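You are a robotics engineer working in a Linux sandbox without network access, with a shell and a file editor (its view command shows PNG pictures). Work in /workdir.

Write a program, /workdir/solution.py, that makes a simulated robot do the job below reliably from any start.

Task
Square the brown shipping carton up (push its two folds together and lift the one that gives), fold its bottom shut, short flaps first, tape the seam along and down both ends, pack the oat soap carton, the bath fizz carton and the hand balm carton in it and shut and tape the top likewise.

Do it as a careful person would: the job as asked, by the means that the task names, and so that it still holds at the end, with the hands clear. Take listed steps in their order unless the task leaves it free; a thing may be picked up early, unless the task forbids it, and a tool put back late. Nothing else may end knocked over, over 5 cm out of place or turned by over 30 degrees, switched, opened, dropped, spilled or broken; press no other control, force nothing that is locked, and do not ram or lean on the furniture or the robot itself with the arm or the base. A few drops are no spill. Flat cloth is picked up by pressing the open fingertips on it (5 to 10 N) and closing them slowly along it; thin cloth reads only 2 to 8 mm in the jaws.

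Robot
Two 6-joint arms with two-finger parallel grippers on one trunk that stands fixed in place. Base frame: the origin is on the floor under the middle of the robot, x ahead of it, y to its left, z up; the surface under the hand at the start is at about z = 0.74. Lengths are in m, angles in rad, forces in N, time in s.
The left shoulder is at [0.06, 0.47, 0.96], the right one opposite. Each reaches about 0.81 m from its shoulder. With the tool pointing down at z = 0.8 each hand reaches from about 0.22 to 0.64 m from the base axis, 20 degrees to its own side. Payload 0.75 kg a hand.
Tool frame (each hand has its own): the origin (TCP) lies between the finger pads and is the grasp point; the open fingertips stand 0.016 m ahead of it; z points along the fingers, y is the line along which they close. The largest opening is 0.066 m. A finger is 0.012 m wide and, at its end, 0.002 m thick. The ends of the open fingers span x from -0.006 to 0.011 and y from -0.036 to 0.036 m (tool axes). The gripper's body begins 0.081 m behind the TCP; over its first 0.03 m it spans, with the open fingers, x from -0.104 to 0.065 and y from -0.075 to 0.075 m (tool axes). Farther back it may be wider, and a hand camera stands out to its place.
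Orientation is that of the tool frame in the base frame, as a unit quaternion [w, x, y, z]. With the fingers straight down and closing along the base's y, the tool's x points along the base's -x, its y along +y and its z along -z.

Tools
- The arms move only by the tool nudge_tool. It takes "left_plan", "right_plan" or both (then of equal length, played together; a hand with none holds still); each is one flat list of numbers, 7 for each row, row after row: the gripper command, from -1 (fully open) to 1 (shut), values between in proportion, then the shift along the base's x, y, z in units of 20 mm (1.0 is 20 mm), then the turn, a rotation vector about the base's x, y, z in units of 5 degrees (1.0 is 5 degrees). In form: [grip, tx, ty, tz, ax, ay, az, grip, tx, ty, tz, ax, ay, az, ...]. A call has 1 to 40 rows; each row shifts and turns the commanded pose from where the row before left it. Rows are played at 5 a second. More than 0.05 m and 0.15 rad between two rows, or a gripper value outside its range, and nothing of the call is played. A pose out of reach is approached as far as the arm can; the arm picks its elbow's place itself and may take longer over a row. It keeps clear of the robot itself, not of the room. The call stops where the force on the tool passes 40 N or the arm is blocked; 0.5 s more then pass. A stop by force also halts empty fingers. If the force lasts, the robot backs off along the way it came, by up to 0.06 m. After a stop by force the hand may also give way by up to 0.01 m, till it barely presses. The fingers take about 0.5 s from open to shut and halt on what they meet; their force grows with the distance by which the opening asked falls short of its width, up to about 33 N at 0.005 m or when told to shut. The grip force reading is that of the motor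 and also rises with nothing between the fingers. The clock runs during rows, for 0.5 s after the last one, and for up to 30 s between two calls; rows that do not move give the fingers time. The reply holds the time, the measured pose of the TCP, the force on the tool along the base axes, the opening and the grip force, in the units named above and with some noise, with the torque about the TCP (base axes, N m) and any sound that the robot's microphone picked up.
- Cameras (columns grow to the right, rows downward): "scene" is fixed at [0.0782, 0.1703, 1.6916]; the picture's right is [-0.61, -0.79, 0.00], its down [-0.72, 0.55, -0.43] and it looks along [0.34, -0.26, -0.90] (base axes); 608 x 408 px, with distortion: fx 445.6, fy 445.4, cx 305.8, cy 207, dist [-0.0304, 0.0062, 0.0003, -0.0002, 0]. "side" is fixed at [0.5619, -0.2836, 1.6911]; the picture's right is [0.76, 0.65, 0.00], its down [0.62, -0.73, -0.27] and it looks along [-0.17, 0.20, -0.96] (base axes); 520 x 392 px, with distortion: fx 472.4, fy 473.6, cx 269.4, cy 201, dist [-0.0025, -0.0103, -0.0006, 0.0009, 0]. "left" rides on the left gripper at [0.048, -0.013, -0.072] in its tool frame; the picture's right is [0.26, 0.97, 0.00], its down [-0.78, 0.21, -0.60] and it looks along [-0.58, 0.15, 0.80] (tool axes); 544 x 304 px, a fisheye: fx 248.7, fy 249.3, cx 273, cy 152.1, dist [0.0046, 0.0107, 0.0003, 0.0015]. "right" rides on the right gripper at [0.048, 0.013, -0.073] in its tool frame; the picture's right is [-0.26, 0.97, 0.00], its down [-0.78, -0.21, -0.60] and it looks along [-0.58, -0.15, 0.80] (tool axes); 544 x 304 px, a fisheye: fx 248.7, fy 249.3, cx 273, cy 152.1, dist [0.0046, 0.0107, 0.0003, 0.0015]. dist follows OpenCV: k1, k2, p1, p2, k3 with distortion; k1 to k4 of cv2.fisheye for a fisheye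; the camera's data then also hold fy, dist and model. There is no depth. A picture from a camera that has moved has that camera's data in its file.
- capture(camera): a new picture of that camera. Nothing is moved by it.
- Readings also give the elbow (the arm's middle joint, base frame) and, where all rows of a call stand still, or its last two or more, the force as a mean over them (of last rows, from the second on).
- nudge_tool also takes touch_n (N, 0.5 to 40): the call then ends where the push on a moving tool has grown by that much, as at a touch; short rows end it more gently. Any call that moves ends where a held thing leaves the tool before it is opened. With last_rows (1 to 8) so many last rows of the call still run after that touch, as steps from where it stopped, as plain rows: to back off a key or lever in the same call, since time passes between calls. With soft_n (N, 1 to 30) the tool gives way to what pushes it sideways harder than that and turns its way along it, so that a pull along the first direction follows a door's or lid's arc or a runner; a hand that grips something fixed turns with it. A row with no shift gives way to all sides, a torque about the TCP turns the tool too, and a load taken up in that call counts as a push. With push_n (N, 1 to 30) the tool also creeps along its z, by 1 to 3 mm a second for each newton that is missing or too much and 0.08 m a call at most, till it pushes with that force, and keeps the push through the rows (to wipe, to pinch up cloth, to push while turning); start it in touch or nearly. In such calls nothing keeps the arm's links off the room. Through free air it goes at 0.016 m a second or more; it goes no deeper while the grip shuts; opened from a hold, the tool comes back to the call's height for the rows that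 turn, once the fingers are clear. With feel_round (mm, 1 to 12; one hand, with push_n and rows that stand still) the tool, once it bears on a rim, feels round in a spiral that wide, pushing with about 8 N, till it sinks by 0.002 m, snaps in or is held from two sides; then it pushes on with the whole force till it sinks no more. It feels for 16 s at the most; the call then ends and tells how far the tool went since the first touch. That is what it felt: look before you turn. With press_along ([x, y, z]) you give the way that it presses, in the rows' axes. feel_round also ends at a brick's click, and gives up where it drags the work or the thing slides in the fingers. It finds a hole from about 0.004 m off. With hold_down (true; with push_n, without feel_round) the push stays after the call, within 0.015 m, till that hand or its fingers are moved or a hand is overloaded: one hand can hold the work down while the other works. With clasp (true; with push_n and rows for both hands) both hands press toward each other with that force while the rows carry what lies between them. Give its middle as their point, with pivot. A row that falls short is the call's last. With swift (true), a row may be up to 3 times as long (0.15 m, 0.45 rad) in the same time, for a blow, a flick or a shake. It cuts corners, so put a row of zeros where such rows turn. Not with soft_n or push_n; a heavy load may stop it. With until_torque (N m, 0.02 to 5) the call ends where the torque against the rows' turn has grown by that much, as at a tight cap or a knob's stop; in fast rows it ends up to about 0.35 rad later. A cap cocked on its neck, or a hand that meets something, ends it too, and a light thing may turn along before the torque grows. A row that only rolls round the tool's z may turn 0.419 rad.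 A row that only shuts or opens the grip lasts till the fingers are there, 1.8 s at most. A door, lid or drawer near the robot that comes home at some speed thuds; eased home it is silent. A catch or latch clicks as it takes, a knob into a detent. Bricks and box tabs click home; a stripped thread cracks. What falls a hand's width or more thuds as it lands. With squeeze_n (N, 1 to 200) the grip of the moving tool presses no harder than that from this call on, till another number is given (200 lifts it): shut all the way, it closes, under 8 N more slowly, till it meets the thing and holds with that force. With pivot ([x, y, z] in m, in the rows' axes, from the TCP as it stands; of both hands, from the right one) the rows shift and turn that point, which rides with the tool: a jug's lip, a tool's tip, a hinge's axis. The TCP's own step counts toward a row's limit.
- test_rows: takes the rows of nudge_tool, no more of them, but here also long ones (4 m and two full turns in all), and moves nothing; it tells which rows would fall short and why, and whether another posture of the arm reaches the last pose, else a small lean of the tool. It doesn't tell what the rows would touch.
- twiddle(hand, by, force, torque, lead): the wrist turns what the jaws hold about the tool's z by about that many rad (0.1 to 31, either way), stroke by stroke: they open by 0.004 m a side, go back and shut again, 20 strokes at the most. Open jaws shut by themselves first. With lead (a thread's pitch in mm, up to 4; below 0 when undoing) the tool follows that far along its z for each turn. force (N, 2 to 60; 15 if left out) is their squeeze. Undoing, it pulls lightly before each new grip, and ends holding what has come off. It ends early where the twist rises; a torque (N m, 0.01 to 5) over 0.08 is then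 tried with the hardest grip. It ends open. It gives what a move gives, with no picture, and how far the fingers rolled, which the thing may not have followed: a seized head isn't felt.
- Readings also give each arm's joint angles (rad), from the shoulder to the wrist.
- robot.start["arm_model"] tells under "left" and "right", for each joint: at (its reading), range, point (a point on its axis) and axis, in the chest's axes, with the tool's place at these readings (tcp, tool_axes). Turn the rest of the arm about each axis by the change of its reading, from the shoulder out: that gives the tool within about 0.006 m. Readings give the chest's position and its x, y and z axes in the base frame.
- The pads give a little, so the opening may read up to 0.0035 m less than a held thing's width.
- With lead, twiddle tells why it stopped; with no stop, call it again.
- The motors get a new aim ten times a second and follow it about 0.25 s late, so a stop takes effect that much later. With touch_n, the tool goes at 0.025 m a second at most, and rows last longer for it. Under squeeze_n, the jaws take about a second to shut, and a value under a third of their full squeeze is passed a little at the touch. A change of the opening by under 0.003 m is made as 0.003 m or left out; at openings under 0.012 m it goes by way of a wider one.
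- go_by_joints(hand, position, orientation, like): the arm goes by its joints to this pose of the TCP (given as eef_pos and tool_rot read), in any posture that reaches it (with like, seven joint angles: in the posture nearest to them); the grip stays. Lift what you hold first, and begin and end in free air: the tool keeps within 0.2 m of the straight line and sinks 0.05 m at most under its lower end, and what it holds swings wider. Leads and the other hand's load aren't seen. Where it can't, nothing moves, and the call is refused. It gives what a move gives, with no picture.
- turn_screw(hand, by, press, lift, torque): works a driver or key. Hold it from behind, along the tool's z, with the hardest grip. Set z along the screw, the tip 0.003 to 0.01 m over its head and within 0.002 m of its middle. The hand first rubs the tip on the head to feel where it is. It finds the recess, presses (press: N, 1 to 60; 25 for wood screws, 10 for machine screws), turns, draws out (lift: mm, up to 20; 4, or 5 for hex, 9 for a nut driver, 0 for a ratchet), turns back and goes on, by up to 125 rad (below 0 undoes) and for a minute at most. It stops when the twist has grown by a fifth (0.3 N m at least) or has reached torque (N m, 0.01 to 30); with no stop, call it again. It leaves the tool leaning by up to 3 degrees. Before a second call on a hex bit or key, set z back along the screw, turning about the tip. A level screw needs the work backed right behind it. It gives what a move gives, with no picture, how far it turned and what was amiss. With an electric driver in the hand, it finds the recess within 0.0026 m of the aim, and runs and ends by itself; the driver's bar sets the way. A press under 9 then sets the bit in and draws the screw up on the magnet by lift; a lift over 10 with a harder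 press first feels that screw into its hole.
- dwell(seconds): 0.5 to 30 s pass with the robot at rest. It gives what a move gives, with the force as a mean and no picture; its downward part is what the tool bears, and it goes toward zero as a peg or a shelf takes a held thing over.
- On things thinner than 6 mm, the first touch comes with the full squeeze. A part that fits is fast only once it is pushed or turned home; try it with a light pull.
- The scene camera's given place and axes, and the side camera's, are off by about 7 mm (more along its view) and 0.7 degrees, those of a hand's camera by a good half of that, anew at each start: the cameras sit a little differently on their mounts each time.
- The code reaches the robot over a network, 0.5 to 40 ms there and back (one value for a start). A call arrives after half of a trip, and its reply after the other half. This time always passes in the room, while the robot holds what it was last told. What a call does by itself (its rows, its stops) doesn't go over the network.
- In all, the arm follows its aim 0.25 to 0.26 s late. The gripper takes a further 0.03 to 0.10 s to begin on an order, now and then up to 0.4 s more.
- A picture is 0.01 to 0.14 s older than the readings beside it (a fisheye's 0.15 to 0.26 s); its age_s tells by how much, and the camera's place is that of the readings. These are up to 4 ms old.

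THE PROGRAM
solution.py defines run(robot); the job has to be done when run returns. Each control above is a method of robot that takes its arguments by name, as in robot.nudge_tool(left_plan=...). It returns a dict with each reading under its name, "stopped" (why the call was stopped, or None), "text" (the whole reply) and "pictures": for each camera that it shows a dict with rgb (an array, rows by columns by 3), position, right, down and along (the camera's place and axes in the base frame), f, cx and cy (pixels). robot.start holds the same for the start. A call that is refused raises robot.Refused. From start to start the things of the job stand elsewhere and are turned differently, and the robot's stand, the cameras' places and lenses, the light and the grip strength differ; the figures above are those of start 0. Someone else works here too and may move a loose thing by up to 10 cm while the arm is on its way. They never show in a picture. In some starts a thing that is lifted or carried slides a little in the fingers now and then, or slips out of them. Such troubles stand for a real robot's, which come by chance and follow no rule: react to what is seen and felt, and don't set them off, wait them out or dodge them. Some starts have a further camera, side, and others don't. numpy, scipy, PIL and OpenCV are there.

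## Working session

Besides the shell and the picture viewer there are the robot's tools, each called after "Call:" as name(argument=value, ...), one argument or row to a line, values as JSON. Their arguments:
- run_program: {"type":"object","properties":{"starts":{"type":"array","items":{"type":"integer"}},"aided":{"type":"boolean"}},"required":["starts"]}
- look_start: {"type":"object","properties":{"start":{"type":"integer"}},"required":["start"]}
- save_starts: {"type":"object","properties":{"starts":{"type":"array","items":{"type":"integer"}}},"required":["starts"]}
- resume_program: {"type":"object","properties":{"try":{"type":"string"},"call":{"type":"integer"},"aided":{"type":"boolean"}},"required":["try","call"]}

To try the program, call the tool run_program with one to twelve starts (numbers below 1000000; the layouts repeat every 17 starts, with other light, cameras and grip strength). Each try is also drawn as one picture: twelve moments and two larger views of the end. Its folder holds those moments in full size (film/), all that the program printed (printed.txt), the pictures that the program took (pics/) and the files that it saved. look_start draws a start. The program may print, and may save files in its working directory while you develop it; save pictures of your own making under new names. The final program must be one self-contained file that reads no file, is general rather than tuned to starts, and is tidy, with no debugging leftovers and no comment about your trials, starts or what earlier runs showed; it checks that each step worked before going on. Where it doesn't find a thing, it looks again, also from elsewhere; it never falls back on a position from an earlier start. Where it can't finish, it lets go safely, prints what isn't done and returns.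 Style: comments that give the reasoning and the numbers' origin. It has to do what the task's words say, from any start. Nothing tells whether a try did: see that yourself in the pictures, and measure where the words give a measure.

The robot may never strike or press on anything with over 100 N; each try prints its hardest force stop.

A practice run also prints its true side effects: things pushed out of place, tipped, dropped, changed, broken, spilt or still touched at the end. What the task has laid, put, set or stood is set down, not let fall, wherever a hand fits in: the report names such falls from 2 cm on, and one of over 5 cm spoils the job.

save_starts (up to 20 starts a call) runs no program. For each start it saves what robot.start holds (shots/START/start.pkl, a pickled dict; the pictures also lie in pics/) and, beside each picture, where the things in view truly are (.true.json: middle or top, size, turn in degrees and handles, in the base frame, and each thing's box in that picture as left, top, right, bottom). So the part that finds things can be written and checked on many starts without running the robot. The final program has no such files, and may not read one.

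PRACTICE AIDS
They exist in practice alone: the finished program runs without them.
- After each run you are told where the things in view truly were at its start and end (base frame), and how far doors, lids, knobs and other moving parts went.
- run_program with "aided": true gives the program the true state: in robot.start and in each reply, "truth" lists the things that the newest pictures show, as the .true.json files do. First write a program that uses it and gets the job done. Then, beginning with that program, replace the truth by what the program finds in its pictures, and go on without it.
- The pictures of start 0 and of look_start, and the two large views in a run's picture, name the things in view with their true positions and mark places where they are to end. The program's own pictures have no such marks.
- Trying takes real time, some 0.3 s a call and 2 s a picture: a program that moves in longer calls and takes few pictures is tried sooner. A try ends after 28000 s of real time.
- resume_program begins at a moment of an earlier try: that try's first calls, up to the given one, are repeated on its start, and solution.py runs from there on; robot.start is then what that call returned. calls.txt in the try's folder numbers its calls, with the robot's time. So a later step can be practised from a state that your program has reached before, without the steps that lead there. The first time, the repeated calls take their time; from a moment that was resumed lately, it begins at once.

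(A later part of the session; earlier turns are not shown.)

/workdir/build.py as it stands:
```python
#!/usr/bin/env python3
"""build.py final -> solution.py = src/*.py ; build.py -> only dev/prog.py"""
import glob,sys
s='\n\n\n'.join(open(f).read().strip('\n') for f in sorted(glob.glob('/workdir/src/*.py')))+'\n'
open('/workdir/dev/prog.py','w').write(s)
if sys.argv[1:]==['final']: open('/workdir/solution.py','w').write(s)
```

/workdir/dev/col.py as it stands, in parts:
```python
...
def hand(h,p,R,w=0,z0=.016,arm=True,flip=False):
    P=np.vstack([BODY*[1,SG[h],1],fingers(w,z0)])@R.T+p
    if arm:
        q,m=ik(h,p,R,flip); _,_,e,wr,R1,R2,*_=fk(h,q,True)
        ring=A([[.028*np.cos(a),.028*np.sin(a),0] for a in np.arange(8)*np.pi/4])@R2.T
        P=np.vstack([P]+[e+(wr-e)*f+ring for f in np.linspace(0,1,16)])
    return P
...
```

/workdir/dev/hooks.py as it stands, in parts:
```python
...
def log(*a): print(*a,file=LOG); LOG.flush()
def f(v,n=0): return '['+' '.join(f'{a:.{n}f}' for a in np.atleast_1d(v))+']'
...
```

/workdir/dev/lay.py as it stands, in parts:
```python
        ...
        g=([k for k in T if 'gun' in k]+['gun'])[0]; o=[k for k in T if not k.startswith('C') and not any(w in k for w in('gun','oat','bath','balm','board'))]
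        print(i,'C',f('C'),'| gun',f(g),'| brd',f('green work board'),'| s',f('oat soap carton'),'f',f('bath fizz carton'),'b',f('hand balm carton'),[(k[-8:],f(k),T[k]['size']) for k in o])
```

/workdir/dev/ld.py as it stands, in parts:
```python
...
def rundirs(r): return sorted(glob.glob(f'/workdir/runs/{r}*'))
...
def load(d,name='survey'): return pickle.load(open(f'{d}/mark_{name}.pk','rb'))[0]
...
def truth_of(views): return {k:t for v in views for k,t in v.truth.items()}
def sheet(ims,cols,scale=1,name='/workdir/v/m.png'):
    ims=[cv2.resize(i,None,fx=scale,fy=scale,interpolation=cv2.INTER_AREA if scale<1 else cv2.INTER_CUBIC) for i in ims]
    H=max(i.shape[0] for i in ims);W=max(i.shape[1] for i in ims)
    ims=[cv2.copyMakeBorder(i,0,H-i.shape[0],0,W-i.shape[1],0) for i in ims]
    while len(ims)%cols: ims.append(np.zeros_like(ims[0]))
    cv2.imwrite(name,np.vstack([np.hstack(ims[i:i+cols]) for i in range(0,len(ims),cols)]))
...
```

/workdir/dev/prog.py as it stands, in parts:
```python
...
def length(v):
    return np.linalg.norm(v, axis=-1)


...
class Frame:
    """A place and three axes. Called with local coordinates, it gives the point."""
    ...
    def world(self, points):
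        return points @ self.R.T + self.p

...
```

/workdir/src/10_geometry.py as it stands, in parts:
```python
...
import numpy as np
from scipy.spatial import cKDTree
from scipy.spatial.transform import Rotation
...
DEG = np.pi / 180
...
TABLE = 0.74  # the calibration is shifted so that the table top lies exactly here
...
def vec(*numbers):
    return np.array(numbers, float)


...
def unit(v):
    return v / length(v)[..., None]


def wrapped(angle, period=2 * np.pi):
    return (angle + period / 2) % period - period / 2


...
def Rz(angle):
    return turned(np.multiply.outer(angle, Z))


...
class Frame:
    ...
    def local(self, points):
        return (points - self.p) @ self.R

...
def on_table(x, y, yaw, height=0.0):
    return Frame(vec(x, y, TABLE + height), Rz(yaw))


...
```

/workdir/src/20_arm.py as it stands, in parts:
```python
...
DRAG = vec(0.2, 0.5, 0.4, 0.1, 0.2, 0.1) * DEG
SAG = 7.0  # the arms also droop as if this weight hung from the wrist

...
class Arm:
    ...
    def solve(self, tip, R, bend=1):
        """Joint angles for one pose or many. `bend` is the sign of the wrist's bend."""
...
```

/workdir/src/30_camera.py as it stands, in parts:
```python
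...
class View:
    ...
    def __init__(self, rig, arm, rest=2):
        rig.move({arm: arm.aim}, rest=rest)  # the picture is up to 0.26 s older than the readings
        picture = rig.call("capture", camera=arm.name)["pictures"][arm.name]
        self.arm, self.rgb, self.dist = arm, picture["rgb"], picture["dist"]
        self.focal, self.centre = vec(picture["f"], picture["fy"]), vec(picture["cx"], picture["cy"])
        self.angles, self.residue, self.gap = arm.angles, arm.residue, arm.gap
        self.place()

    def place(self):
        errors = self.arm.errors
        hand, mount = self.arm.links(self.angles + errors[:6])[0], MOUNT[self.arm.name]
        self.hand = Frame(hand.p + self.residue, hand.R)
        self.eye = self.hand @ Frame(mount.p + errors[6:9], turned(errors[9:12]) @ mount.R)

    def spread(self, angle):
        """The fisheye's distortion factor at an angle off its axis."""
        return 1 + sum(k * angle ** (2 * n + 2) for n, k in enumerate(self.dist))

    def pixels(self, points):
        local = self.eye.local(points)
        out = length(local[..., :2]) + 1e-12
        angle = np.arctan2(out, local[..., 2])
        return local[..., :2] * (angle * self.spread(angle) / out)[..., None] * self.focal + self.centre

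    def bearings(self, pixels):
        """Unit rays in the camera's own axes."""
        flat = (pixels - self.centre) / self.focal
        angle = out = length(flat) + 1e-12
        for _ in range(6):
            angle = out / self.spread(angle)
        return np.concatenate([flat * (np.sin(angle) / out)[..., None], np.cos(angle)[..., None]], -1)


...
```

View /workdir/v/m.png

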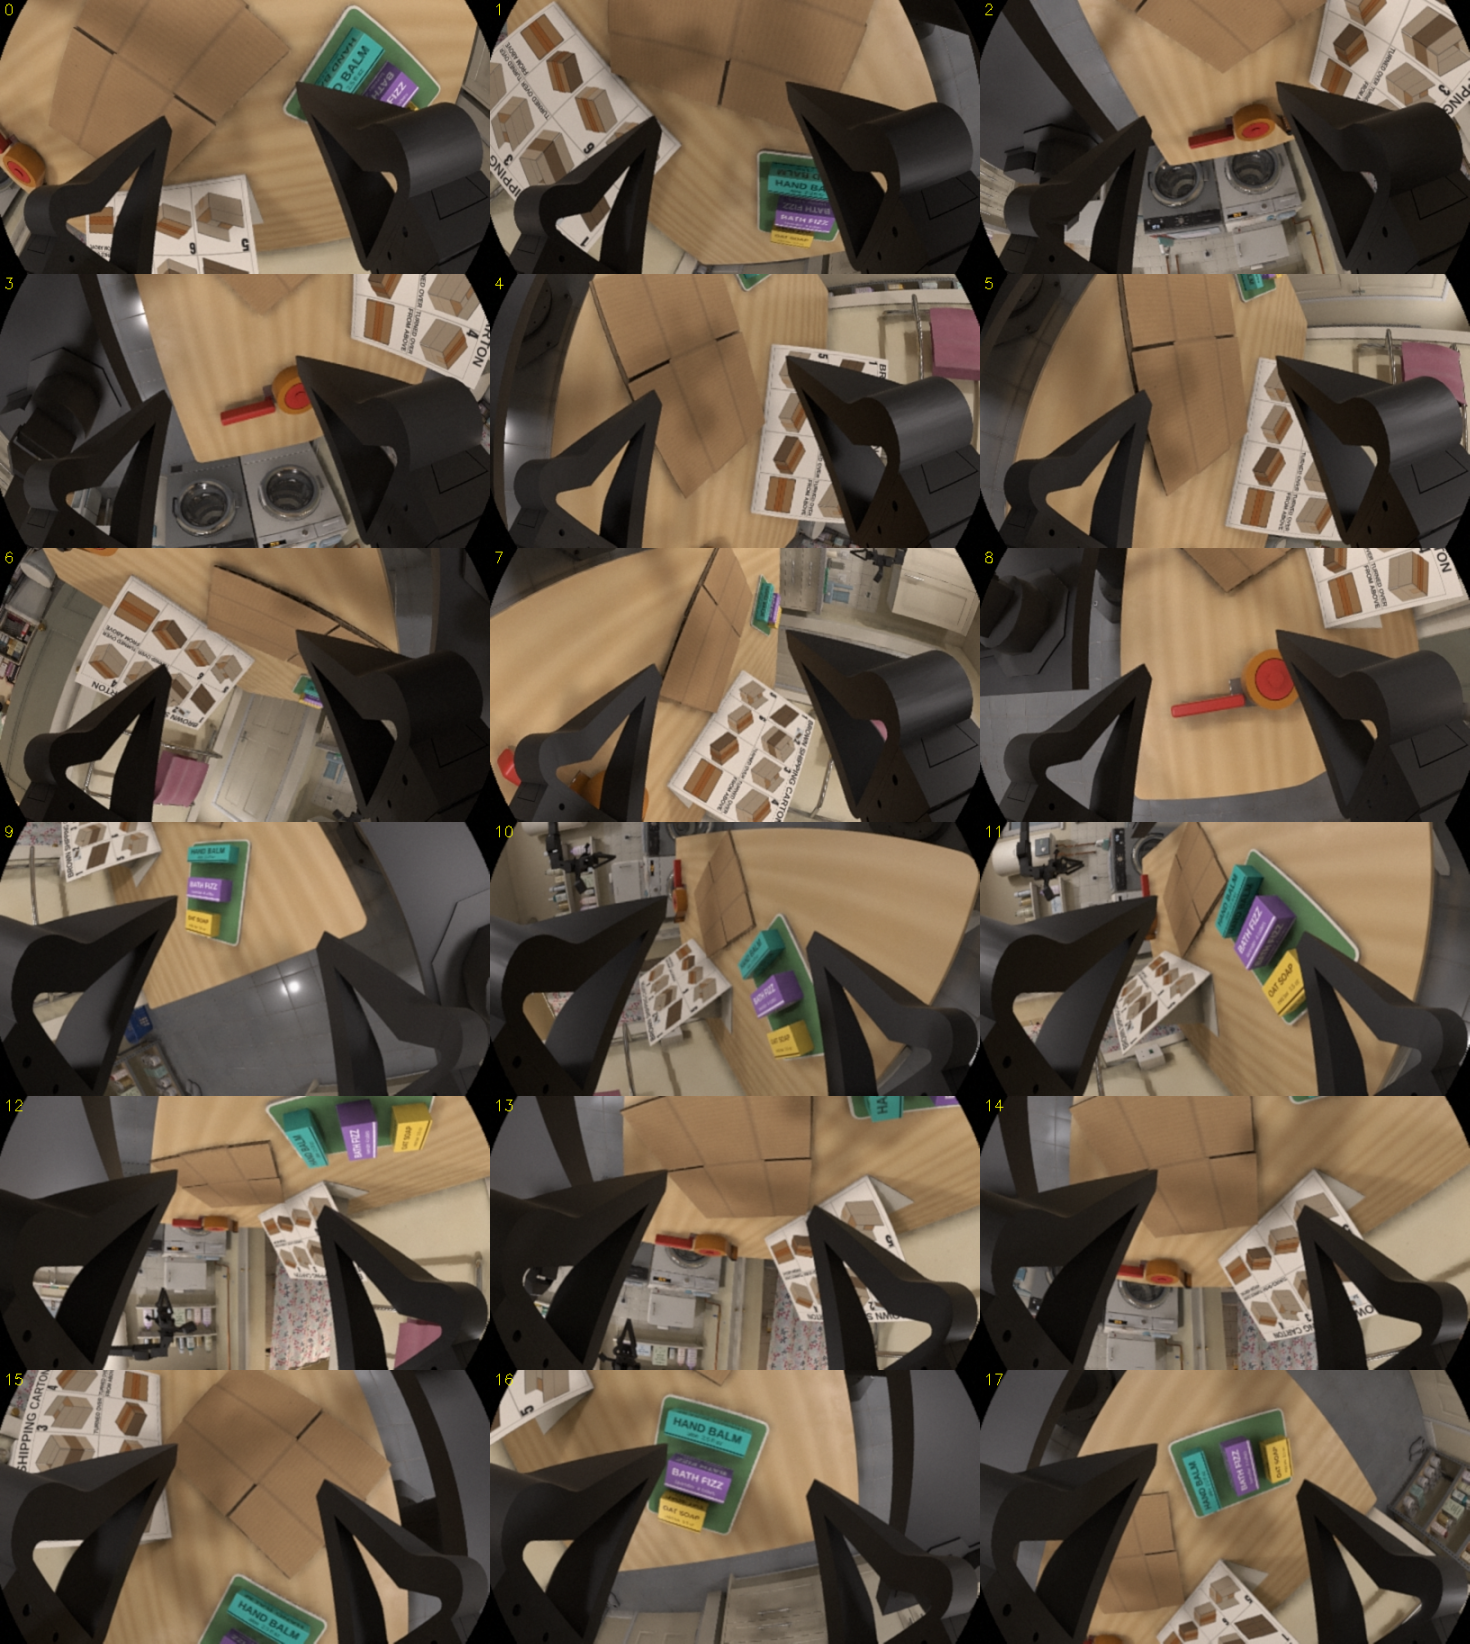

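```bash
cd /workdir && cat > /tmp/a.py <<'E'
exec(open('/workdir/dev/ld.py').read())
def freemask(views):
    lit = np.percentile([v.rgb.max(-1) for v in views], 80, axis=0) > 95
    return cv2.erode(lit.astype(np.uint8), np.ones((9, 9), np.uint8))
ims=[]
for d in rundirs('042')+rundirs('043'):
    rig,views,P=load(d)
    xs=np.arange(.85,.1,-.002); ys=np.arange(.5,-.85,-.002)
    G=np.stack(np.broadcast_arrays(xs[:,None],ys[None],.748),-1)
    L=[]
    for arm in rig.arms:
        vs=[v for v in views if v.arm is arm]; m=freemask(vs)
        for v in vs:
            px=v.pixels(G).astype(np.float32)
            im=cv2.remap(v.rgb,px[...,0],px[...,1],cv2.INTER_LINEAR).astype(np.float32)
            ok=cv2.remap(m,px[...,0],px[...,1],cv2.INTER_NEAREST)>0
            ok&=(v.eye.p[2]-.748)/length(G-v.eye.p)>.4
            im[~ok]=np.nan; L.append(im)
    import warnings; warnings.simplefilter('ignore')
    M=np.nan_to_num(np.nanmedian(L,0)).astype(np.uint8)[...,::-1].copy()
    cv2.putText(M,d.split('/')[-1],(4,16),0,.55,(0,255,255),1)
    ims.append(M)
sheet(ims,3,.85)
E
python3 /tmp/a.py
```

```text
(no output)
```

View /workdir/v/m.png

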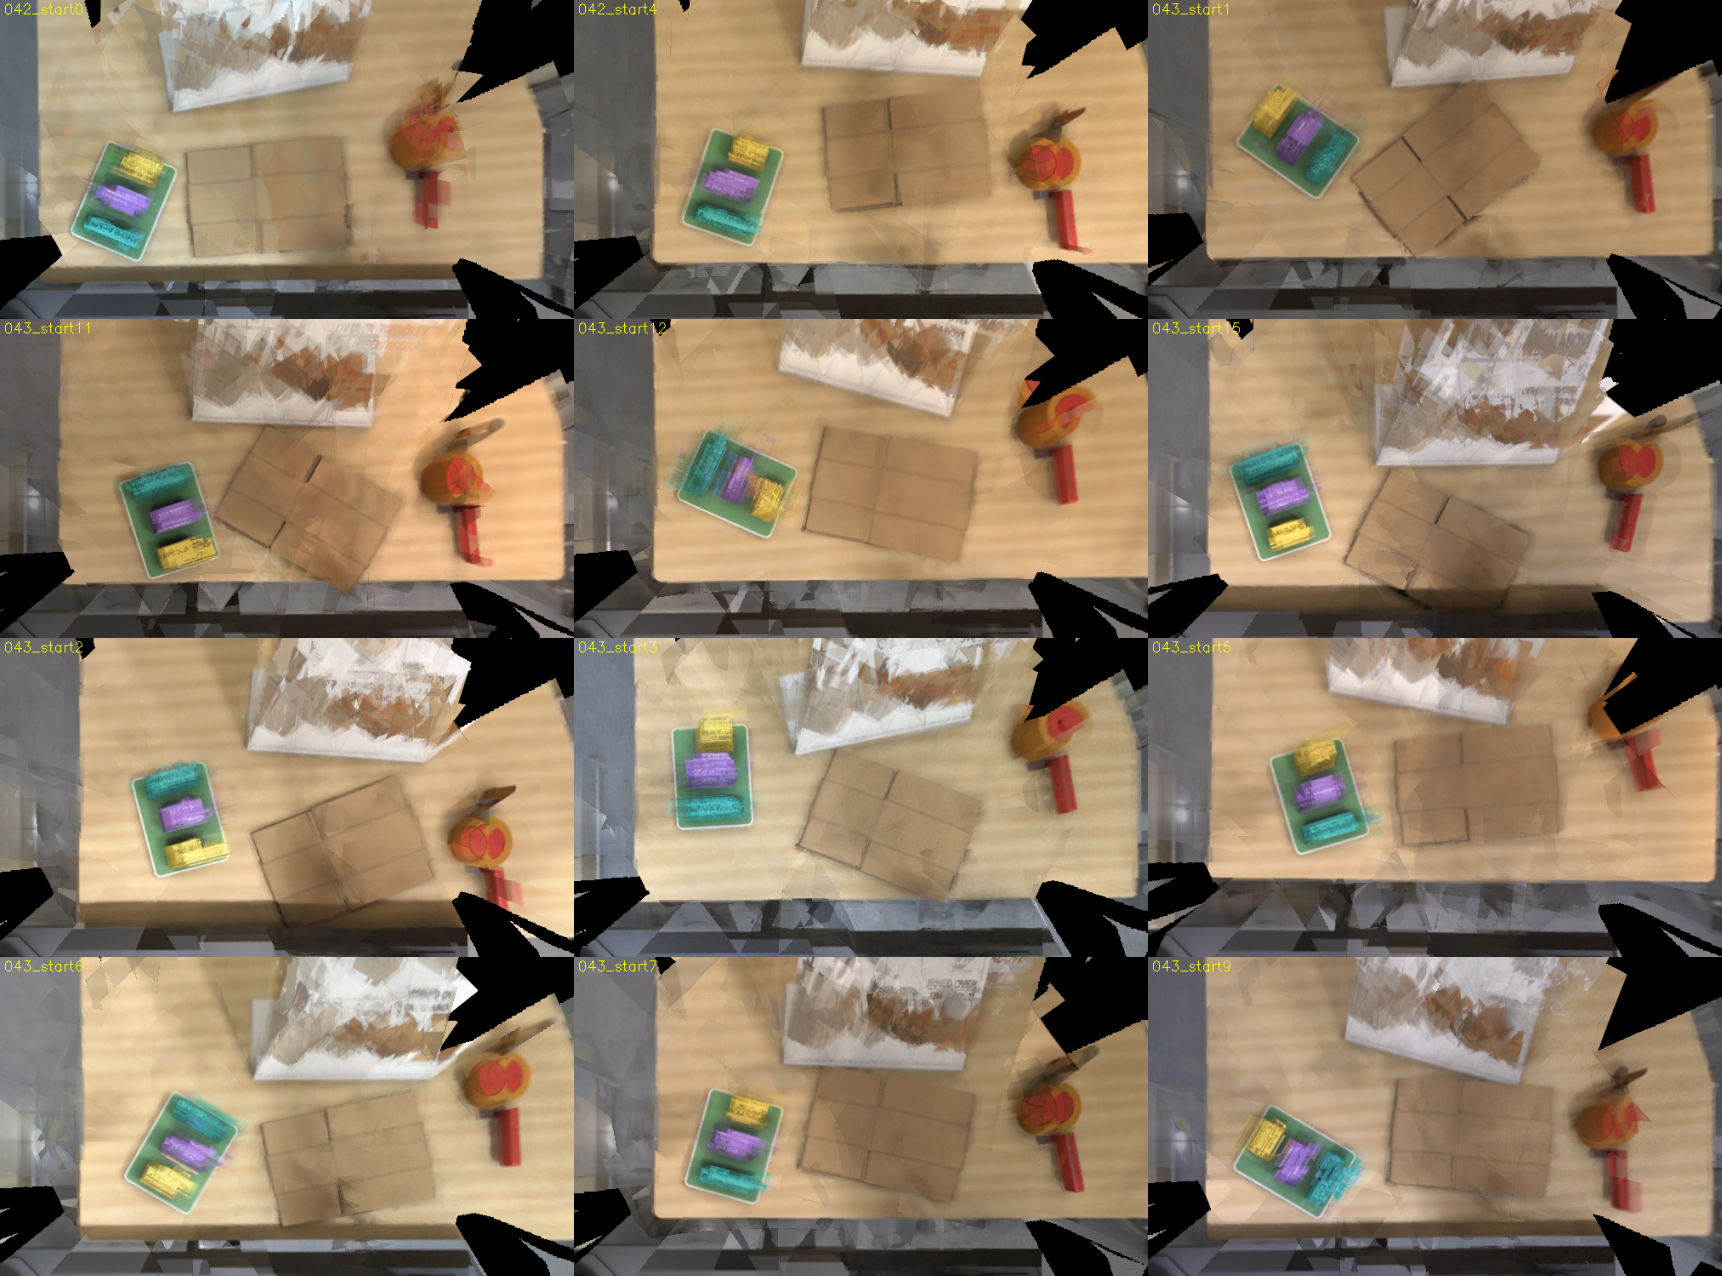

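```bash
cd /workdir && cat > /tmp/a.py <<'E'
exec(open('/workdir/dev/ld.py').read())
def freemask(views):
    lit = np.percentile([v.rgb.max(-1) for v in views], 80, axis=0) > 95
    return lit
def fr(t): return Frame(vec(*t['centre']),Rz(t['yaw']*DEG))
plot=np.full((900,1400,3),255,np.uint8)
cols=dict(soap=(0,200,230),fizz=(200,0,150),balm=(200,200,0),board=(0,160,0),hub=(0,0,255),roll=(0,120,255),handle=(80,80,200),carton=(30,70,120),table=(120,170,200),finger=(0,0,0),leaf=(170,170,170))
rng=np.random.default_rng(0)
for d in rundirs('042')+rundirs('043'):
    rig,views,P=load(d); T=truth_of(views)
    pts={}
    for k,n in (('soap','oat soap carton'),('fizz','bath fizz carton'),('balm','hand balm carton')):
        s=vec(*T[n]['size'])/2; pts[k]=fr(T[n]).world(np.c_[rng.uniform(-.6,.6,(30,2))*s[:2],np.full(30,s[2])])
    g=fr(T['red tape gun']); a=rng.uniform(0,6.3,20)
    pts['hub']=g.world(np.c_[.044+.02*np.cos(a),.008+.02*np.sin(a),a*0+.025]); pts['roll']=g.world(np.c_[.044+.046*np.cos(a),.008+.046*np.sin(a),a*0+.025])
    pts['carton']=fr(T['C']).world(np.c_[rng.uniform(-.08,.22,20),rng.uniform(-.1,.1,20),np.full(20,.008)])
    pts['table']=np.c_[rng.uniform(.24,.28,10),rng.uniform(-.45,-.38,10),np.full(10,.74)]
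    o=[]
    for arm in rig.arms:
        vs=[v for v in views if v.arm is arm]; m=freemask(vs); me=cv2.erode(m.astype(np.uint8),np.ones((9,9)))
        C={}
        for v in vs:
            im=cv2.GaussianBlur(v.rgb,(0,0),1).astype(float)
            for k,p in pts.items():
                px=v.pixels(p).round().astype(int); ok=(px>=0).all(1)&(px<(544,304)).all(1)&((v.eye.p[2]-p[:,2])/length(p-v.eye.p)>.55); px=px[ok]; px=px[me[px[:,1],px[:,0]]>0]
                C.setdefault(k,[]).extend(im[px[:,1],px[:,0]])
            fm=np.argwhere(cv2.erode((~m).astype(np.uint8),np.ones((7,7)))[:,60:480]>0); fm=fm[rng.integers(len(fm),size=30)]
            C.setdefault('finger',[]).extend(im[fm[:,0],fm[:,1]+60])
        for k,c in C.items():
            if not c: continue
            g=np.log(np.array(c)+12); a=g[:,0]-g[:,2]; b=g[:,0]-g[:,1]; l=np.array(c).max(1)
            for x,y in zip(a,b): cv2.circle(plot,(int(350+x*220),int(450-y*220)),1,cols[k],-1)
            for x,y in zip(a,l): cv2.circle(plot,(int(1050+x*170),int(880-y*3.3)),1,cols[k],-1)
        o.append(f"{arm.name} table{f(np.median(C['table'],0)) if C['table'] else ''} carton{f(np.median(C['carton'],0))}")
    print(d[-11:],*o)
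for t in np.arange(-1.5,2.1,.5):
    cv2.putText(plot,f'{t}',(int(350+t*220),895),0,.4,0);cv2.putText(plot,f'{t}',(0,int(450-t*220)),0,.4,0);cv2.putText(plot,f'{t}',(int(1050+t*170),895),0,.4,0)
for t in range(0,260,50): cv2.putText(plot,f'{t}',(800,int(880-t*3.3)),0,.4,0)
cv2.imwrite('/workdir/v/m.png',plot)
E
python3 /tmp/a.py
```

```text
/042_start0 left table[201 187 156] carton[161 144 112] right table[170 146 111] carton[144 116 84]
/042_start4 left table carton[133 102 69] right table[215 178 129] carton[159 122 83]
/043_start1 left table carton[132 101 70] right table[170 140 104] carton[137 105 73]
043_start11 left table carton[134 104 72] right table[229 184 139] carton[162 121 84]
043_start12 left table carton[172 136 95] right table[198 164 120] carton[162 123 84]
043_start15 left table[189 158 121] carton[140 108 78] right table[144 122 96] carton[110 87 66]
/043_start2 left table carton[136 105 74] right table[163 130 95] carton[157 125 91]
/043_start3 left table[196 177 149] carton[184 157 124] right table[171 155 126] carton[152 131 99]
/043_start5 left table[122 119 124] carton[158 120 87] right table[83 81 84] carton[136 107 80]
/043_start6 left table carton[163 137 102] right table[173 148 111] carton[164 140 106]
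/043_start7 left table carton[157 123 90] right table[150 128 97] carton[128 102 74]
/043_start9 left table carton[160 131 104] right table[150 129 104] carton[136 110 85]
```

View /workdir/v/m.png

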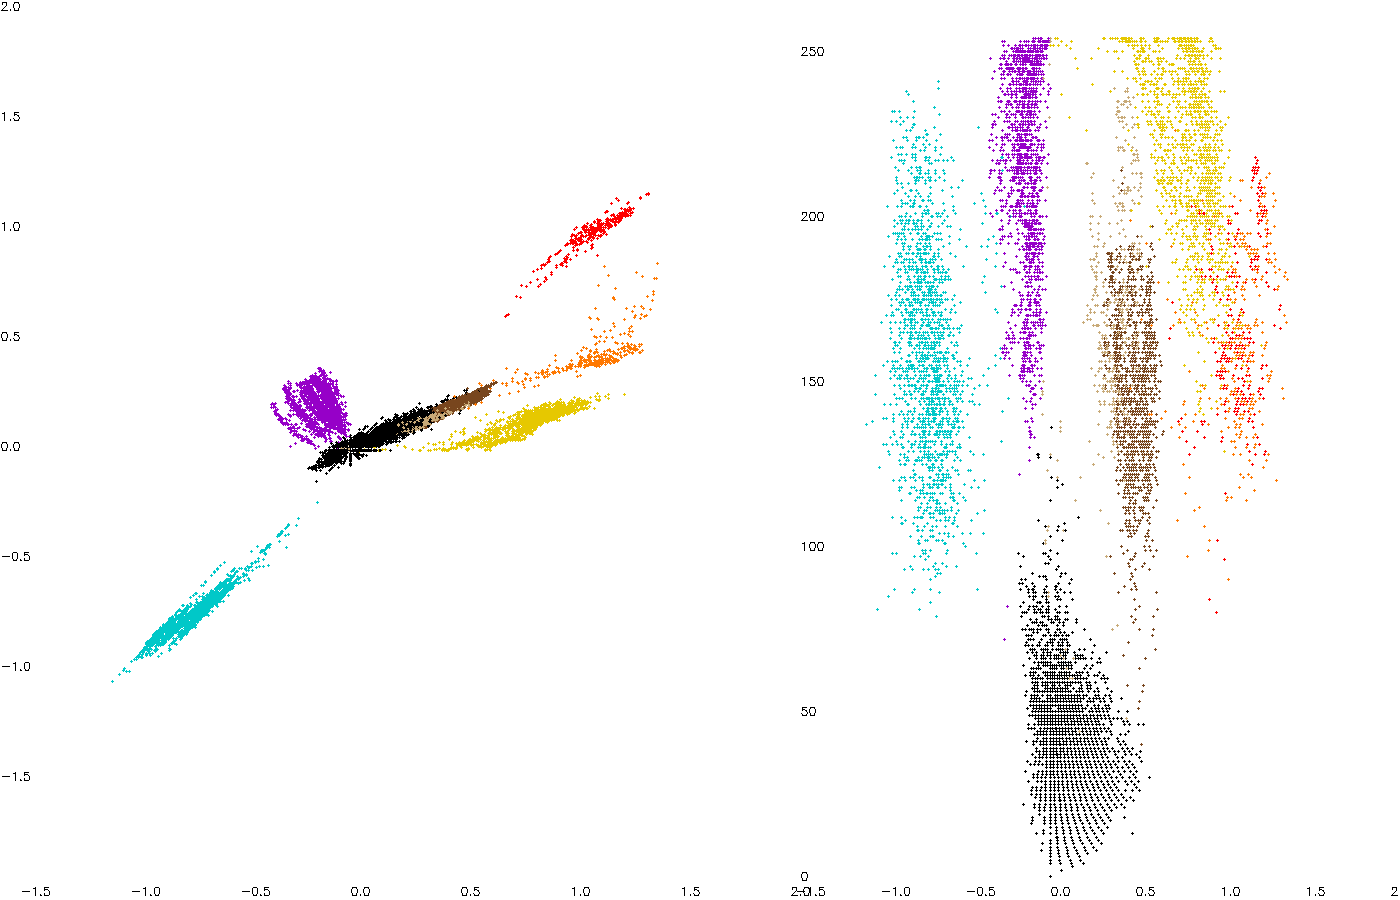

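```bash
cd /workdir && cat > /tmp/a.py <<'E'
exec(open('/workdir/dev/ld.py').read())
ims=[]
for d in (rundirs('042')+rundirs('043'))[:8]:
    rig,views,P=load(d)
    for arm in rig.arms:
        vs=[v for v in views if v.arm is arm]; v=vs[0]
        M=np.percentile([w.rgb for w in vs],75,axis=0).astype(np.uint8)[...,::-1].copy()
        for s in (-1,1):
            pts=np.array([(x,s*(.033+y),z) for x,y,z in ((-.006,0,0),(.006,0,0),(.006,.002,0),(.010,0,-.01),(.014,0,-.02))])
            px=v.pixels(v.hand.world(pts))
            nom=Frame(v.eye.p,v.eye.R); v.eye=v.hand@MOUNT[arm.name]; pn=v.pixels(v.hand.world(pts)); v.eye=nom
            c=pn[1].round().astype(int); K=4
            im=cv2.resize(M[c[1]-22:c[1]+28,c[0]-25:c[0]+25],None,fx=K,fy=K,interpolation=cv2.INTER_CUBIC)
            for p in px: cv2.circle(im,tuple(((p-c+(25,22)+.5)*K).astype(int)),2,(0,0,255),-1)
            for p in pn[:2]: cv2.circle(im,tuple(((p-c+(25,22)+.5)*K).astype(int)),2,(0,255,0),-1)
            ims.append(im)
        print(d[-7:],arm.name,f(arm.errors[:6]/DEG,1),f(arm.errors[6:9]*1e3,1),f(arm.errors[9:12]/DEG,2),f(arm.errors[12:]*1e3,1),v.gap)
sheet(ims,8)
E
python3 /tmp/a.py
```

```text
_start0 left [-0.6 -0.4 0.3 0.5 0.3 1.1] [5.6 -1.4 -0.6] [-0.30 0.07 -0.01] [0.5 0.1 0.1] 0.066
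_start0 right [0.1 -0.4 0.1 1.2 -1.5 4.6] [3.1 -0.4 0.4] [0.00 -0.18 0.06] [-0.5 -0.1 -0.1] 0.066
_start4 left [0.2 0.0 -0.7 -0.9 2.3 -2.8] [-3.0 -2.0 6.0] [-0.08 0.01 0.06] [0.4 -0.1 -5.8] 0.066
_start4 right [0.8 0.8 -0.2 -2.3 0.1 -0.8] [-6.4 -0.9 6.6] [-0.40 -0.16 -0.02] [-0.4 0.1 5.8] 0.066
_start1 left [0.9 0.5 -0.2 -3.7 -2.1 -4.3] [-2.2 -0.9 3.2] [-0.21 -0.08 0.06] [-0.6 0.2 -0.9] 0.0661
_start1 right [0.0 0.3 -0.2 0.7 -2.8 0.8] [2.9 7.4 -4.0] [-0.17 -0.16 -0.07] [0.6 -0.2 0.9] 0.0661
start11 left [-0.8 0.4 -0.1 1.7 1.5 -2.8] [-3.9 2.7 6.8] [0.21 0.21 0.01] [0.6 1.5 1.1] 0.0661
start11 right [0.1 -0.0 0.1 0.8 -0.3 2.5] [-0.5 1.3 0.5] [-0.46 -0.22 0.01] [-0.6 -1.5 -1.1] 0.0661
start12 left [0.2 0.2 -0.8 -2.2 2.4 -0.5] [1.3 -2.0 2.0] [0.14 0.01 0.03] [0.2 -0.7 -0.2] 0.0659
start12 right [0.6 0.1 -0.7 -0.5 -0.2 2.2] [-0.0 -1.4 1.4] [0.23 0.12 0.04] [-0.2 0.7 0.2] 0.0659
start15 left [-0.9 0.0 0.2 2.5 0.7 4.4] [-3.4 -1.3 3.6] [0.27 0.14 -0.02] [0.2 1.0 1.5] 0.066
start15 right [-0.7 -0.2 0.1 1.8 1.1 2.5] [-2.5 2.2 2.9] [-0.04 -0.24 -0.01] [-0.2 -1.0 -1.5] 0.066
_start2 left [1.1 -0.3 -0.0 -4.8 0.3 2.6] [3.2 -2.8 -1.8] [-0.29 -0.24 -0.00] [-0.4 -1.2 -2.5] 0.0659
_start2 right [0.4 -0.1 -0.0 -0.0 -1.7 0.6] [-1.8 2.9 1.6] [0.02 0.10 -0.03] [0.4 1.2 2.5] 0.0659
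_start3 left [-1.4 0.2 -0.5 3.5 2.0 -1.0] [2.1 -0.8 0.9] [0.01 0.36 0.01] [1.6 1.0 0.8] 0.066
_start3 right [1.0 -0.1 0.0 -1.8 -0.9 -1.6] [2.8 -0.1 -2.1] [-0.31 0.03 -0.01] [-1.6 -1.0 -0.8] 0.066
```

View /workdir/v/m.png

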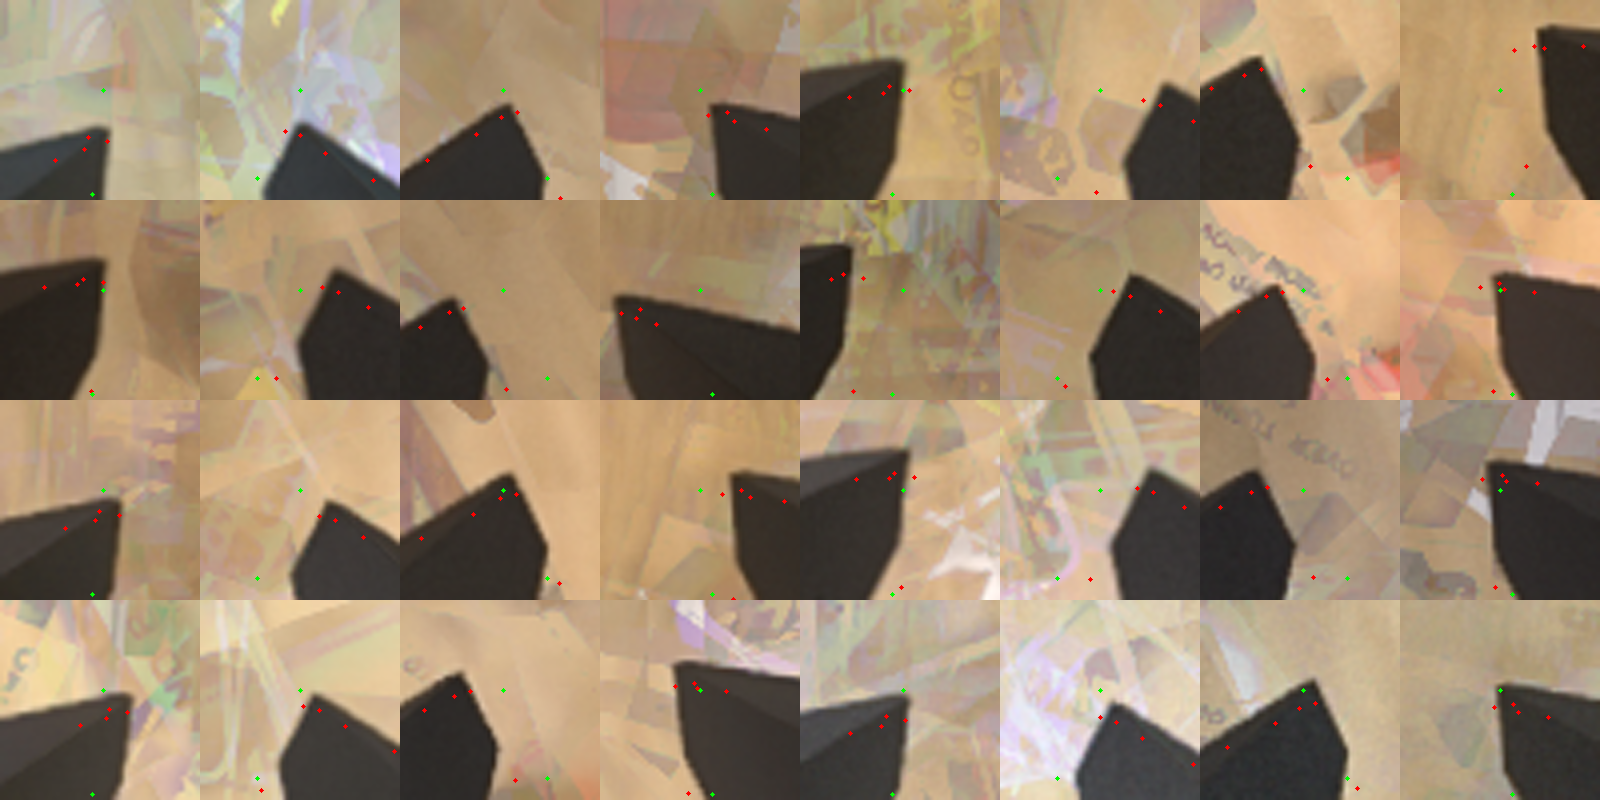

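```bash
cd /workdir && sed -i 's/^SAG = 7.0 /SAG = 8.0 /' src/20_arm.py && python3 - <<'E'
p='/workdir/src/30_camera.py'
s=open(p).read()
s=s.replace('''        self.angles, self.residue, self.gap = arm.angles, arm.residue, arm.gap
        self.place()
''','''        self.angles, self.residue, self.gap = arm.angles, arm.residue, arm.gap
        self.place()
        self.develop()

    def develop(self):
        """Colours as logarithms, which shadows only shift, and a mask without the robot."""
        rgb = cv2.GaussianBlur(self.rgb.astype(np.float32), (0, 0), 0.8)
        red, green, blue = np.moveaxis(np.log(rgb + 12), -1, 0)
        # Wood, card and tape differ only in warmth; tint is whatever leads off that line.
        self.warmth = red - blue
        self.tint = red - green - 0.43 * self.warmth
        self.tones = np.dstack([(red + green + blue) / 3, 2.5 * self.warmth, 3 * self.tint])
        grey = (np.abs(self.tint) < 0.12) & (np.abs(self.warmth) < 0.2)
        dark = (rgb.max(-1) < np.where(grey, 105, 45)).astype(np.uint8)
        robot = cv2.morphologyEx(dark, cv2.MORPH_OPEN, np.ones((5, 5), np.uint8))
        self.clear = 1 - cv2.dilate(robot, np.ones((7, 7), np.uint8))
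''')
s=s.replace('''    def bearings(self, pixels):''','''    def read(self, image, pixels):
        """What an image of this view holds at rows of pixels, and where that can be trusted."""
        x, y = np.moveaxis(pixels.astype(np.float32), -1, 0)
        return cv2.remap(image, x, y, cv2.INTER_LINEAR), cv2.remap(self.clear, x, y, cv2.INTER_NEAREST) > 0

    def bearings(self, pixels):''')
open(p,'w').write(s)
E
cat > src/40_vision.py <<'E'
# ======================================================================================
# Finding known shapes in pictures. A shape is an array of parallelograms, four corners
# each: their borders are the edges to look for, and they hide what lies behind them.
# ======================================================================================

def plate(corner, first, second):
    return corner + np.array([0 * first, first, first + second, second])


def line(start, end):
    return np.array([start, end, end, start], float)


def cuboid(size, middle=(0, 0, 0)):
    sides = np.diag(size)
    return np.array([plate(middle - sides.sum(0) / 2 + far * sides[k], sides[k - 1], sides[k - 2])
                     for k in range(3) for far in (0, 1)])


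def ring(radius, middle):
    points = middle + radius * Rz(np.linspace(0, 2 * np.pi, 25)) @ X
    return np.array([line(a, b) for a, b in zip(points, points[1:])])


def edges_of(shape):
    return np.stack([shape, np.roll(shape, -1, 1)], 2).reshape(-1, 2, 3)


def stations(shape, spacing):
    """Evenly spaced spots on the shape's distinct edges: which edge, and how far along it."""
    edges = edges_of(shape)
    spans = length(edges[:, 1] - edges[:, 0])
    distinct = np.unique(edges.mean(1).round(4), axis=0, return_index=True)[1]
    counts = [(k, max(1, int(spans[k] / spacing))) for k in distinct if spans[k] > 0.004]
    return (np.concatenate([np.full(n, k) for k, n in counts]),
            np.concatenate([0.06 + 0.88 * (np.arange(n) + 0.5) / n for _, n in counts]))


def points_on(shape, which, part):
    start, end = np.moveaxis(edges_of(shape)[which], 1, 0)
    return start + (end - start) * part[:, None], unit(end - start)


def hidden(eye, points, shape):
    """Which points lie more than 3 mm behind one of the shape's plates."""
    corner, first, second = shape[:, 0], shape[:, 1] - shape[:, 0], shape[:, 3] - shape[:, 0]
    normal, rays = np.cross(first, second), points - eye
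    part = ((corner - eye) * normal).sum(1) / (rays @ normal.T + 1e-15)
    hit = eye + part[..., None] * rays[:, None] - corner
    behind = (part > 0) & ((1 - part) * length(rays)[:, None] > 0.003)
    for across in np.cross(second, normal), np.cross(normal, first):
        share = (hit * across).sum(2) / (length(normal) ** 2 + 1e-15)
        behind &= np.abs(share - 0.5) < 0.49
    return behind.any(1)


def edge_candidates(view, image, points, tangents, reach):
    """Look across each point's edge, `reach` pixels either way, for steps in the image.

    Returns the unit normals in the picture, the steps' offsets and weights, and which points
    could be looked at.
    """
    pixels = view.pixels(points)
    along = view.pixels(points + 0.001 * tangents) - pixels
    normals = unit(along[:, ::-1] * (1, -1) + 1e-9)
    offsets = np.arange(-reach - 1.5, reach + 1.6, 0.5)
    across = pixels[:, None] + normals[:, None] * offsets[:, None]
    strips, valid = zip(*(view.read(image, across + k * normals[:, None, ::-1] * (1, -1)) for k in (-2, 0, 2)))
    strip, valid = np.atleast_3d(np.mean(strips, 0)), np.all(valid, 0)
    steps = length(strip[:, 4:] - strip[:, :-4]) * (valid[:, 4:] & valid[:, :-4])
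    before, step, after = steps[:, :-2], steps[:, 1:-1], steps[:, 2:]
    peak = (step >= before) & (step > after) & (before > 0) & (after > 0)
    refined = offsets[3:-3] + 0.25 * peak * (before - after) / np.minimum(before - 2 * step + after, -1e-6)
    # Steps under 0.04 are grain; above 0.2 they all count much the same.
    weights = peak * np.clip((step - 0.04) / (step + 0.1), 0, 1)
    return normals, refined, weights, valid[:, len(offsets) // 2] & (length(along) > 0.15)


def fit(shape_at, guess, spread, images, reaches=(12, 8, 5, 3, 2.5), behind=()):
    """Adjust the numbers of `shape_at(*numbers)` until its edges lie on those in the images.

    `spread` is how far off each guess may be, `images` maps views to what is searched in them,
    and `behind` holds further plates that block the sight. Returns the numbers, the share of
    the visible edges that was found, and the numbers' uncertainty.
    """
    numbers, spread = np.array(guess, float), np.array(spread, float)
    for reach in reaches:
        shape = shape_at(*numbers)
        spots = stations(shape, 0.007)
        points, tangents = points_on(shape, *spots)
        nudged = np.array([points_on(shape_at(*(numbers + 0.001 * step)), *spots)[0] for step in np.diag(spread)])
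        rows = []
        for view, image in images.items():
            seen = ~hidden(view.eye.p, points, np.array([*shape, *behind])) & (view.eye.local(points)[:, 2] > 0.02)
            if seen.any():
                normals, offsets, weights, usable = edge_candidates(view, image, points[seen], tangents[seen], reach)
                J = ((view.pixels(nudged[:, seen]) - view.pixels(points[seen])) * normals).sum(2).T / 0.001
                rows += [(J[usable], offsets[usable], weights[usable])] * (usable.sum() > 2)
        if not rows:
            return numbers, 0.0, spread
        J, offsets, weights = map(np.vstack, zip(*rows))
        change = np.zeros(len(numbers))
        for blur in np.geomspace(0.6 * reach, max(0.8, 0.2 * reach), 6):
            likely = weights * np.exp(-0.5 * ((offsets - (J @ change)[:, None]) / blur) ** 2)
            weighted = J.T / (likely.sum(1) + 0.15) / (2 * blur) ** 2
            normal = weighted * likely.sum(1) @ J + np.eye(len(numbers))
            change = np.linalg.solve(normal, weighted @ (likely * offsets).sum(1) - (numbers - guess) / spread)
        numbers = numbers + change * spread
    found = (likely.max(1) > 0.15).sum() / (len(likely) + 10)
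    return numbers, found, spread * np.sqrt(np.diag(np.linalg.inv(normal)))


def tones(views):
    return {view: view.tones for view in views}


def level_grid(middle, reach, height, cell):
    steps = np.arange(-round(reach / cell), round(reach / cell) + 1) * cell
    return np.stack(np.broadcast_arrays(middle[0] + steps[:, None], middle[1] + steps, height), -1)


def likely_places(shape, views, middle, reach, yaws, count=4):
    """The best (x, y, yaw) for a shape on the table, by trying all within `reach` of `middle`.

    The pictures are laid onto the plane of each level edge. A step there counts for the shape
    if it runs the edge's way, and against it if it runs across, so that clutter cancels.
    """
    cell = 0.003
    points, tangents = points_on(shape, *stations(shape, 0.015))
    level = np.abs(tangents[:, 2]) < 0.1
    points, tangents = points[level], tangents[level]
    span = 2 * round(reach / cell) + 1
    margin = int(length(points[:, :2]).max() / cell) + 1
    heights, layers = (points[:, 2] / 0.008).round(), {}
    for height in set(heights):
        grid = level_grid(middle, reach + margin * cell, TABLE + points[heights == height, 2].mean(), cell)
        total, seen = 0, 1
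        for view in views:
            image, valid = view.read(cv2.GaussianBlur(view.tones, (0, 0), 1), view.pixels(grid))
            valid = cv2.erode(valid.astype(np.uint8), np.ones((3, 3), np.uint8))
            slope = np.gradient(image, axis=0) + 1j * np.gradient(image, axis=1)
            total, seen = total + valid * (slope ** 2).sum(2) / (length(slope) ** 2 + 0.04 ** 2), seen + valid
        layers[height] = gaussian_filter(total / seen, 1.2)
    scores = np.zeros((len(yaws), span, span))
    for score, yaw in zip(scores, yaws):
        cells = (points @ Rz(yaw).T / cell).round().astype(int) + margin
        turns = np.exp(-2j * (np.arctan2(tangents[:, 1], tangents[:, 0]) + yaw))
        for (i, j, _), turn, height in zip(cells, turns, heights):
            score -= (layers[height][i:i + span, j:j + span] * turn).real
    peaks = np.argwhere(scores == maximum_filter(scores, (5, 9, 9)))
    best = peaks[np.argsort(-scores[tuple(peaks.T)])[:count]]
    return [(*(middle[:2] + (peak[1:] - span // 2) * cell), yaws[peak[0]]) for peak in best]


# Each colour is a set of conditions on warmth and tint, met where they are above zero.
COLOURS = {"yellow": lambda w, t: (-0.11 - t, (w - 0.3) / 2, t + 0.43 * w + 0.12),
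           "purple": lambda w, t: (t - 0.13, 0.05 - w),
           "teal": lambda w, t: ((-0.35 - w) / 2, -0.15 - t),
           "red": lambda w, t: ((t - 0.25) / 2, (w - 0.5) / 2),
           "orange": lambda w, t: ((w - 0.75) / 2, t + 0.17)}


def painted(views, colour):
    """For each view an image that is 1 on the colour and 0 elsewhere, with the print filled in."""
    return {view: cv2.morphologyEx(np.clip(np.min(COLOURS[colour](view.warmth, view.tint), 0) / 0.12 + 0.5, 0, 1),
                                   cv2.MORPH_CLOSE, np.ones((5, 5), np.uint8)) for view in views}


def patches(images, middle, reach, height):
    """Patches of a level plane on which most views show the colour, largest first."""
    grid = level_grid(middle, reach, height, 0.004)
    votes, seen = 0, 0.3
    for view, image in images.items():
        colour, valid = view.read(image, view.pixels(grid))
        valid = valid * unit(view.eye.p - grid)[..., 2] ** 2  # steep views tell the most
        votes, seen = votes + valid * colour, seen + valid
    count, labels = cv2.connectedComponents((votes / seen > 0.5).astype(np.uint8))
    return sorted((grid[labels == k] for k in range(1, count) if (labels == k).sum() > 25), key=len, reverse=True)
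E
sed -i 's/^from scipy.spatial import cKDTree/from scipy.ndimage import gaussian_filter, maximum_filter\nfrom scipy.spatial import cKDTree/' src/10_geometry.py
./build.py
cat >> dev/ld.py <<'E'
def survey_data():
    for d in rundirs('042')+rundirs('043'):
        rig,views,P=load(d)
        for v in views: v.develop()
        yield d.split('start')[-1],rig,views,P,truth_of(views)
def fr(t): return Frame(vec(*t['centre']),Rz(t['yaw']*DEG))
def draw(v,shape,scale=1.5,im=None,col=(0,0,255),behind=()):
    if im is None: im=cv2.resize(v.rgb[...,::-1],None,fx=scale,fy=scale,interpolation=cv2.INTER_CUBIC)
    P=points_on(shape,*stations(shape,.005))[0]
    P=P[~hidden(v.eye.p,P,np.array([*shape,*behind]))&(v.eye.local(P)[:,2]>.02)]
    for u in v.pixels(P): cv2.circle(im,tuple(int(round(c*16)) for c in (u+.5)*scale-.5),12,col,-1,cv2.LINE_AA,4)
    return im
E
cat > /tmp/a.py <<'E'
exec(open('/workdir/dev/ld.py').read())
G={'oat soap carton':'yellow','bath fizz carton':'purple','hand balm carton':'teal'}
for n,rig,views,P,T in survey_data():
    o=[];t0=time.time()
    for name,col in G.items():
        t=T[name]; im=painted(views,col); pa=patches(im,vec(.45,.1),.35,.765)
        box=cuboid(t['size']); c=pa[0].mean(0); ax=np.linalg.svd(pa[0]-c)[2][0]
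        sh=lambda x,y,yaw,h:on_table(x,y,yaw,h).world(box)
        g=(c[0],c[1],np.arctan2(ax[1],ax[0]),.008+t['size'][2]/2)
        x,sc,sd=fit(sh,g,(.02,.02,.3,.005),im)
        x2,sc2,sd=fit(sh,x,(.02,.02,.3,.005),tones(views),reaches=(3,2.5))
        e=lambda x:f(np.r_[(x[:2]-t['centre'][:2])*1e3,(x[3]+.74-t['centre'][2])*1e3,wrapped(x[2]/DEG-t['yaw'],180)],1)
        o.append(f"{len(pa)} {f((c-t['centre'])[:2]*1e3)} {e(x)}{sc:.2f} {e(x2)}{sc2:.2f}")
    print(n,' | '.join(o),f'{time.time()-t0:.1f}')
E
python3 /tmp/a.py
```

```text
Traceback (most recent call last):
  File "/tmp/a.py", line 10, in <module>
    x,sc,sd=fit(sh,g,(.02,.02,.3,.005),im)
            ~~~^^^^^^^^^^^^^^^^^^^^^^^^^^^
  File "/workdir/dev/prog.py", line 760, in fit
    rows += [(J[usable], offsets[usable], weights[usable])] * (usable.sum() > 2)
            ~~~~~~~~~~~~~~~~~~~~~~~~~~~~~~~~~~~~~~~~~~~~~~~~^~~~~~~~~~~~~~~~~~~~
TypeError: can't multiply sequence by non-int of type 'numpy.bool'
```

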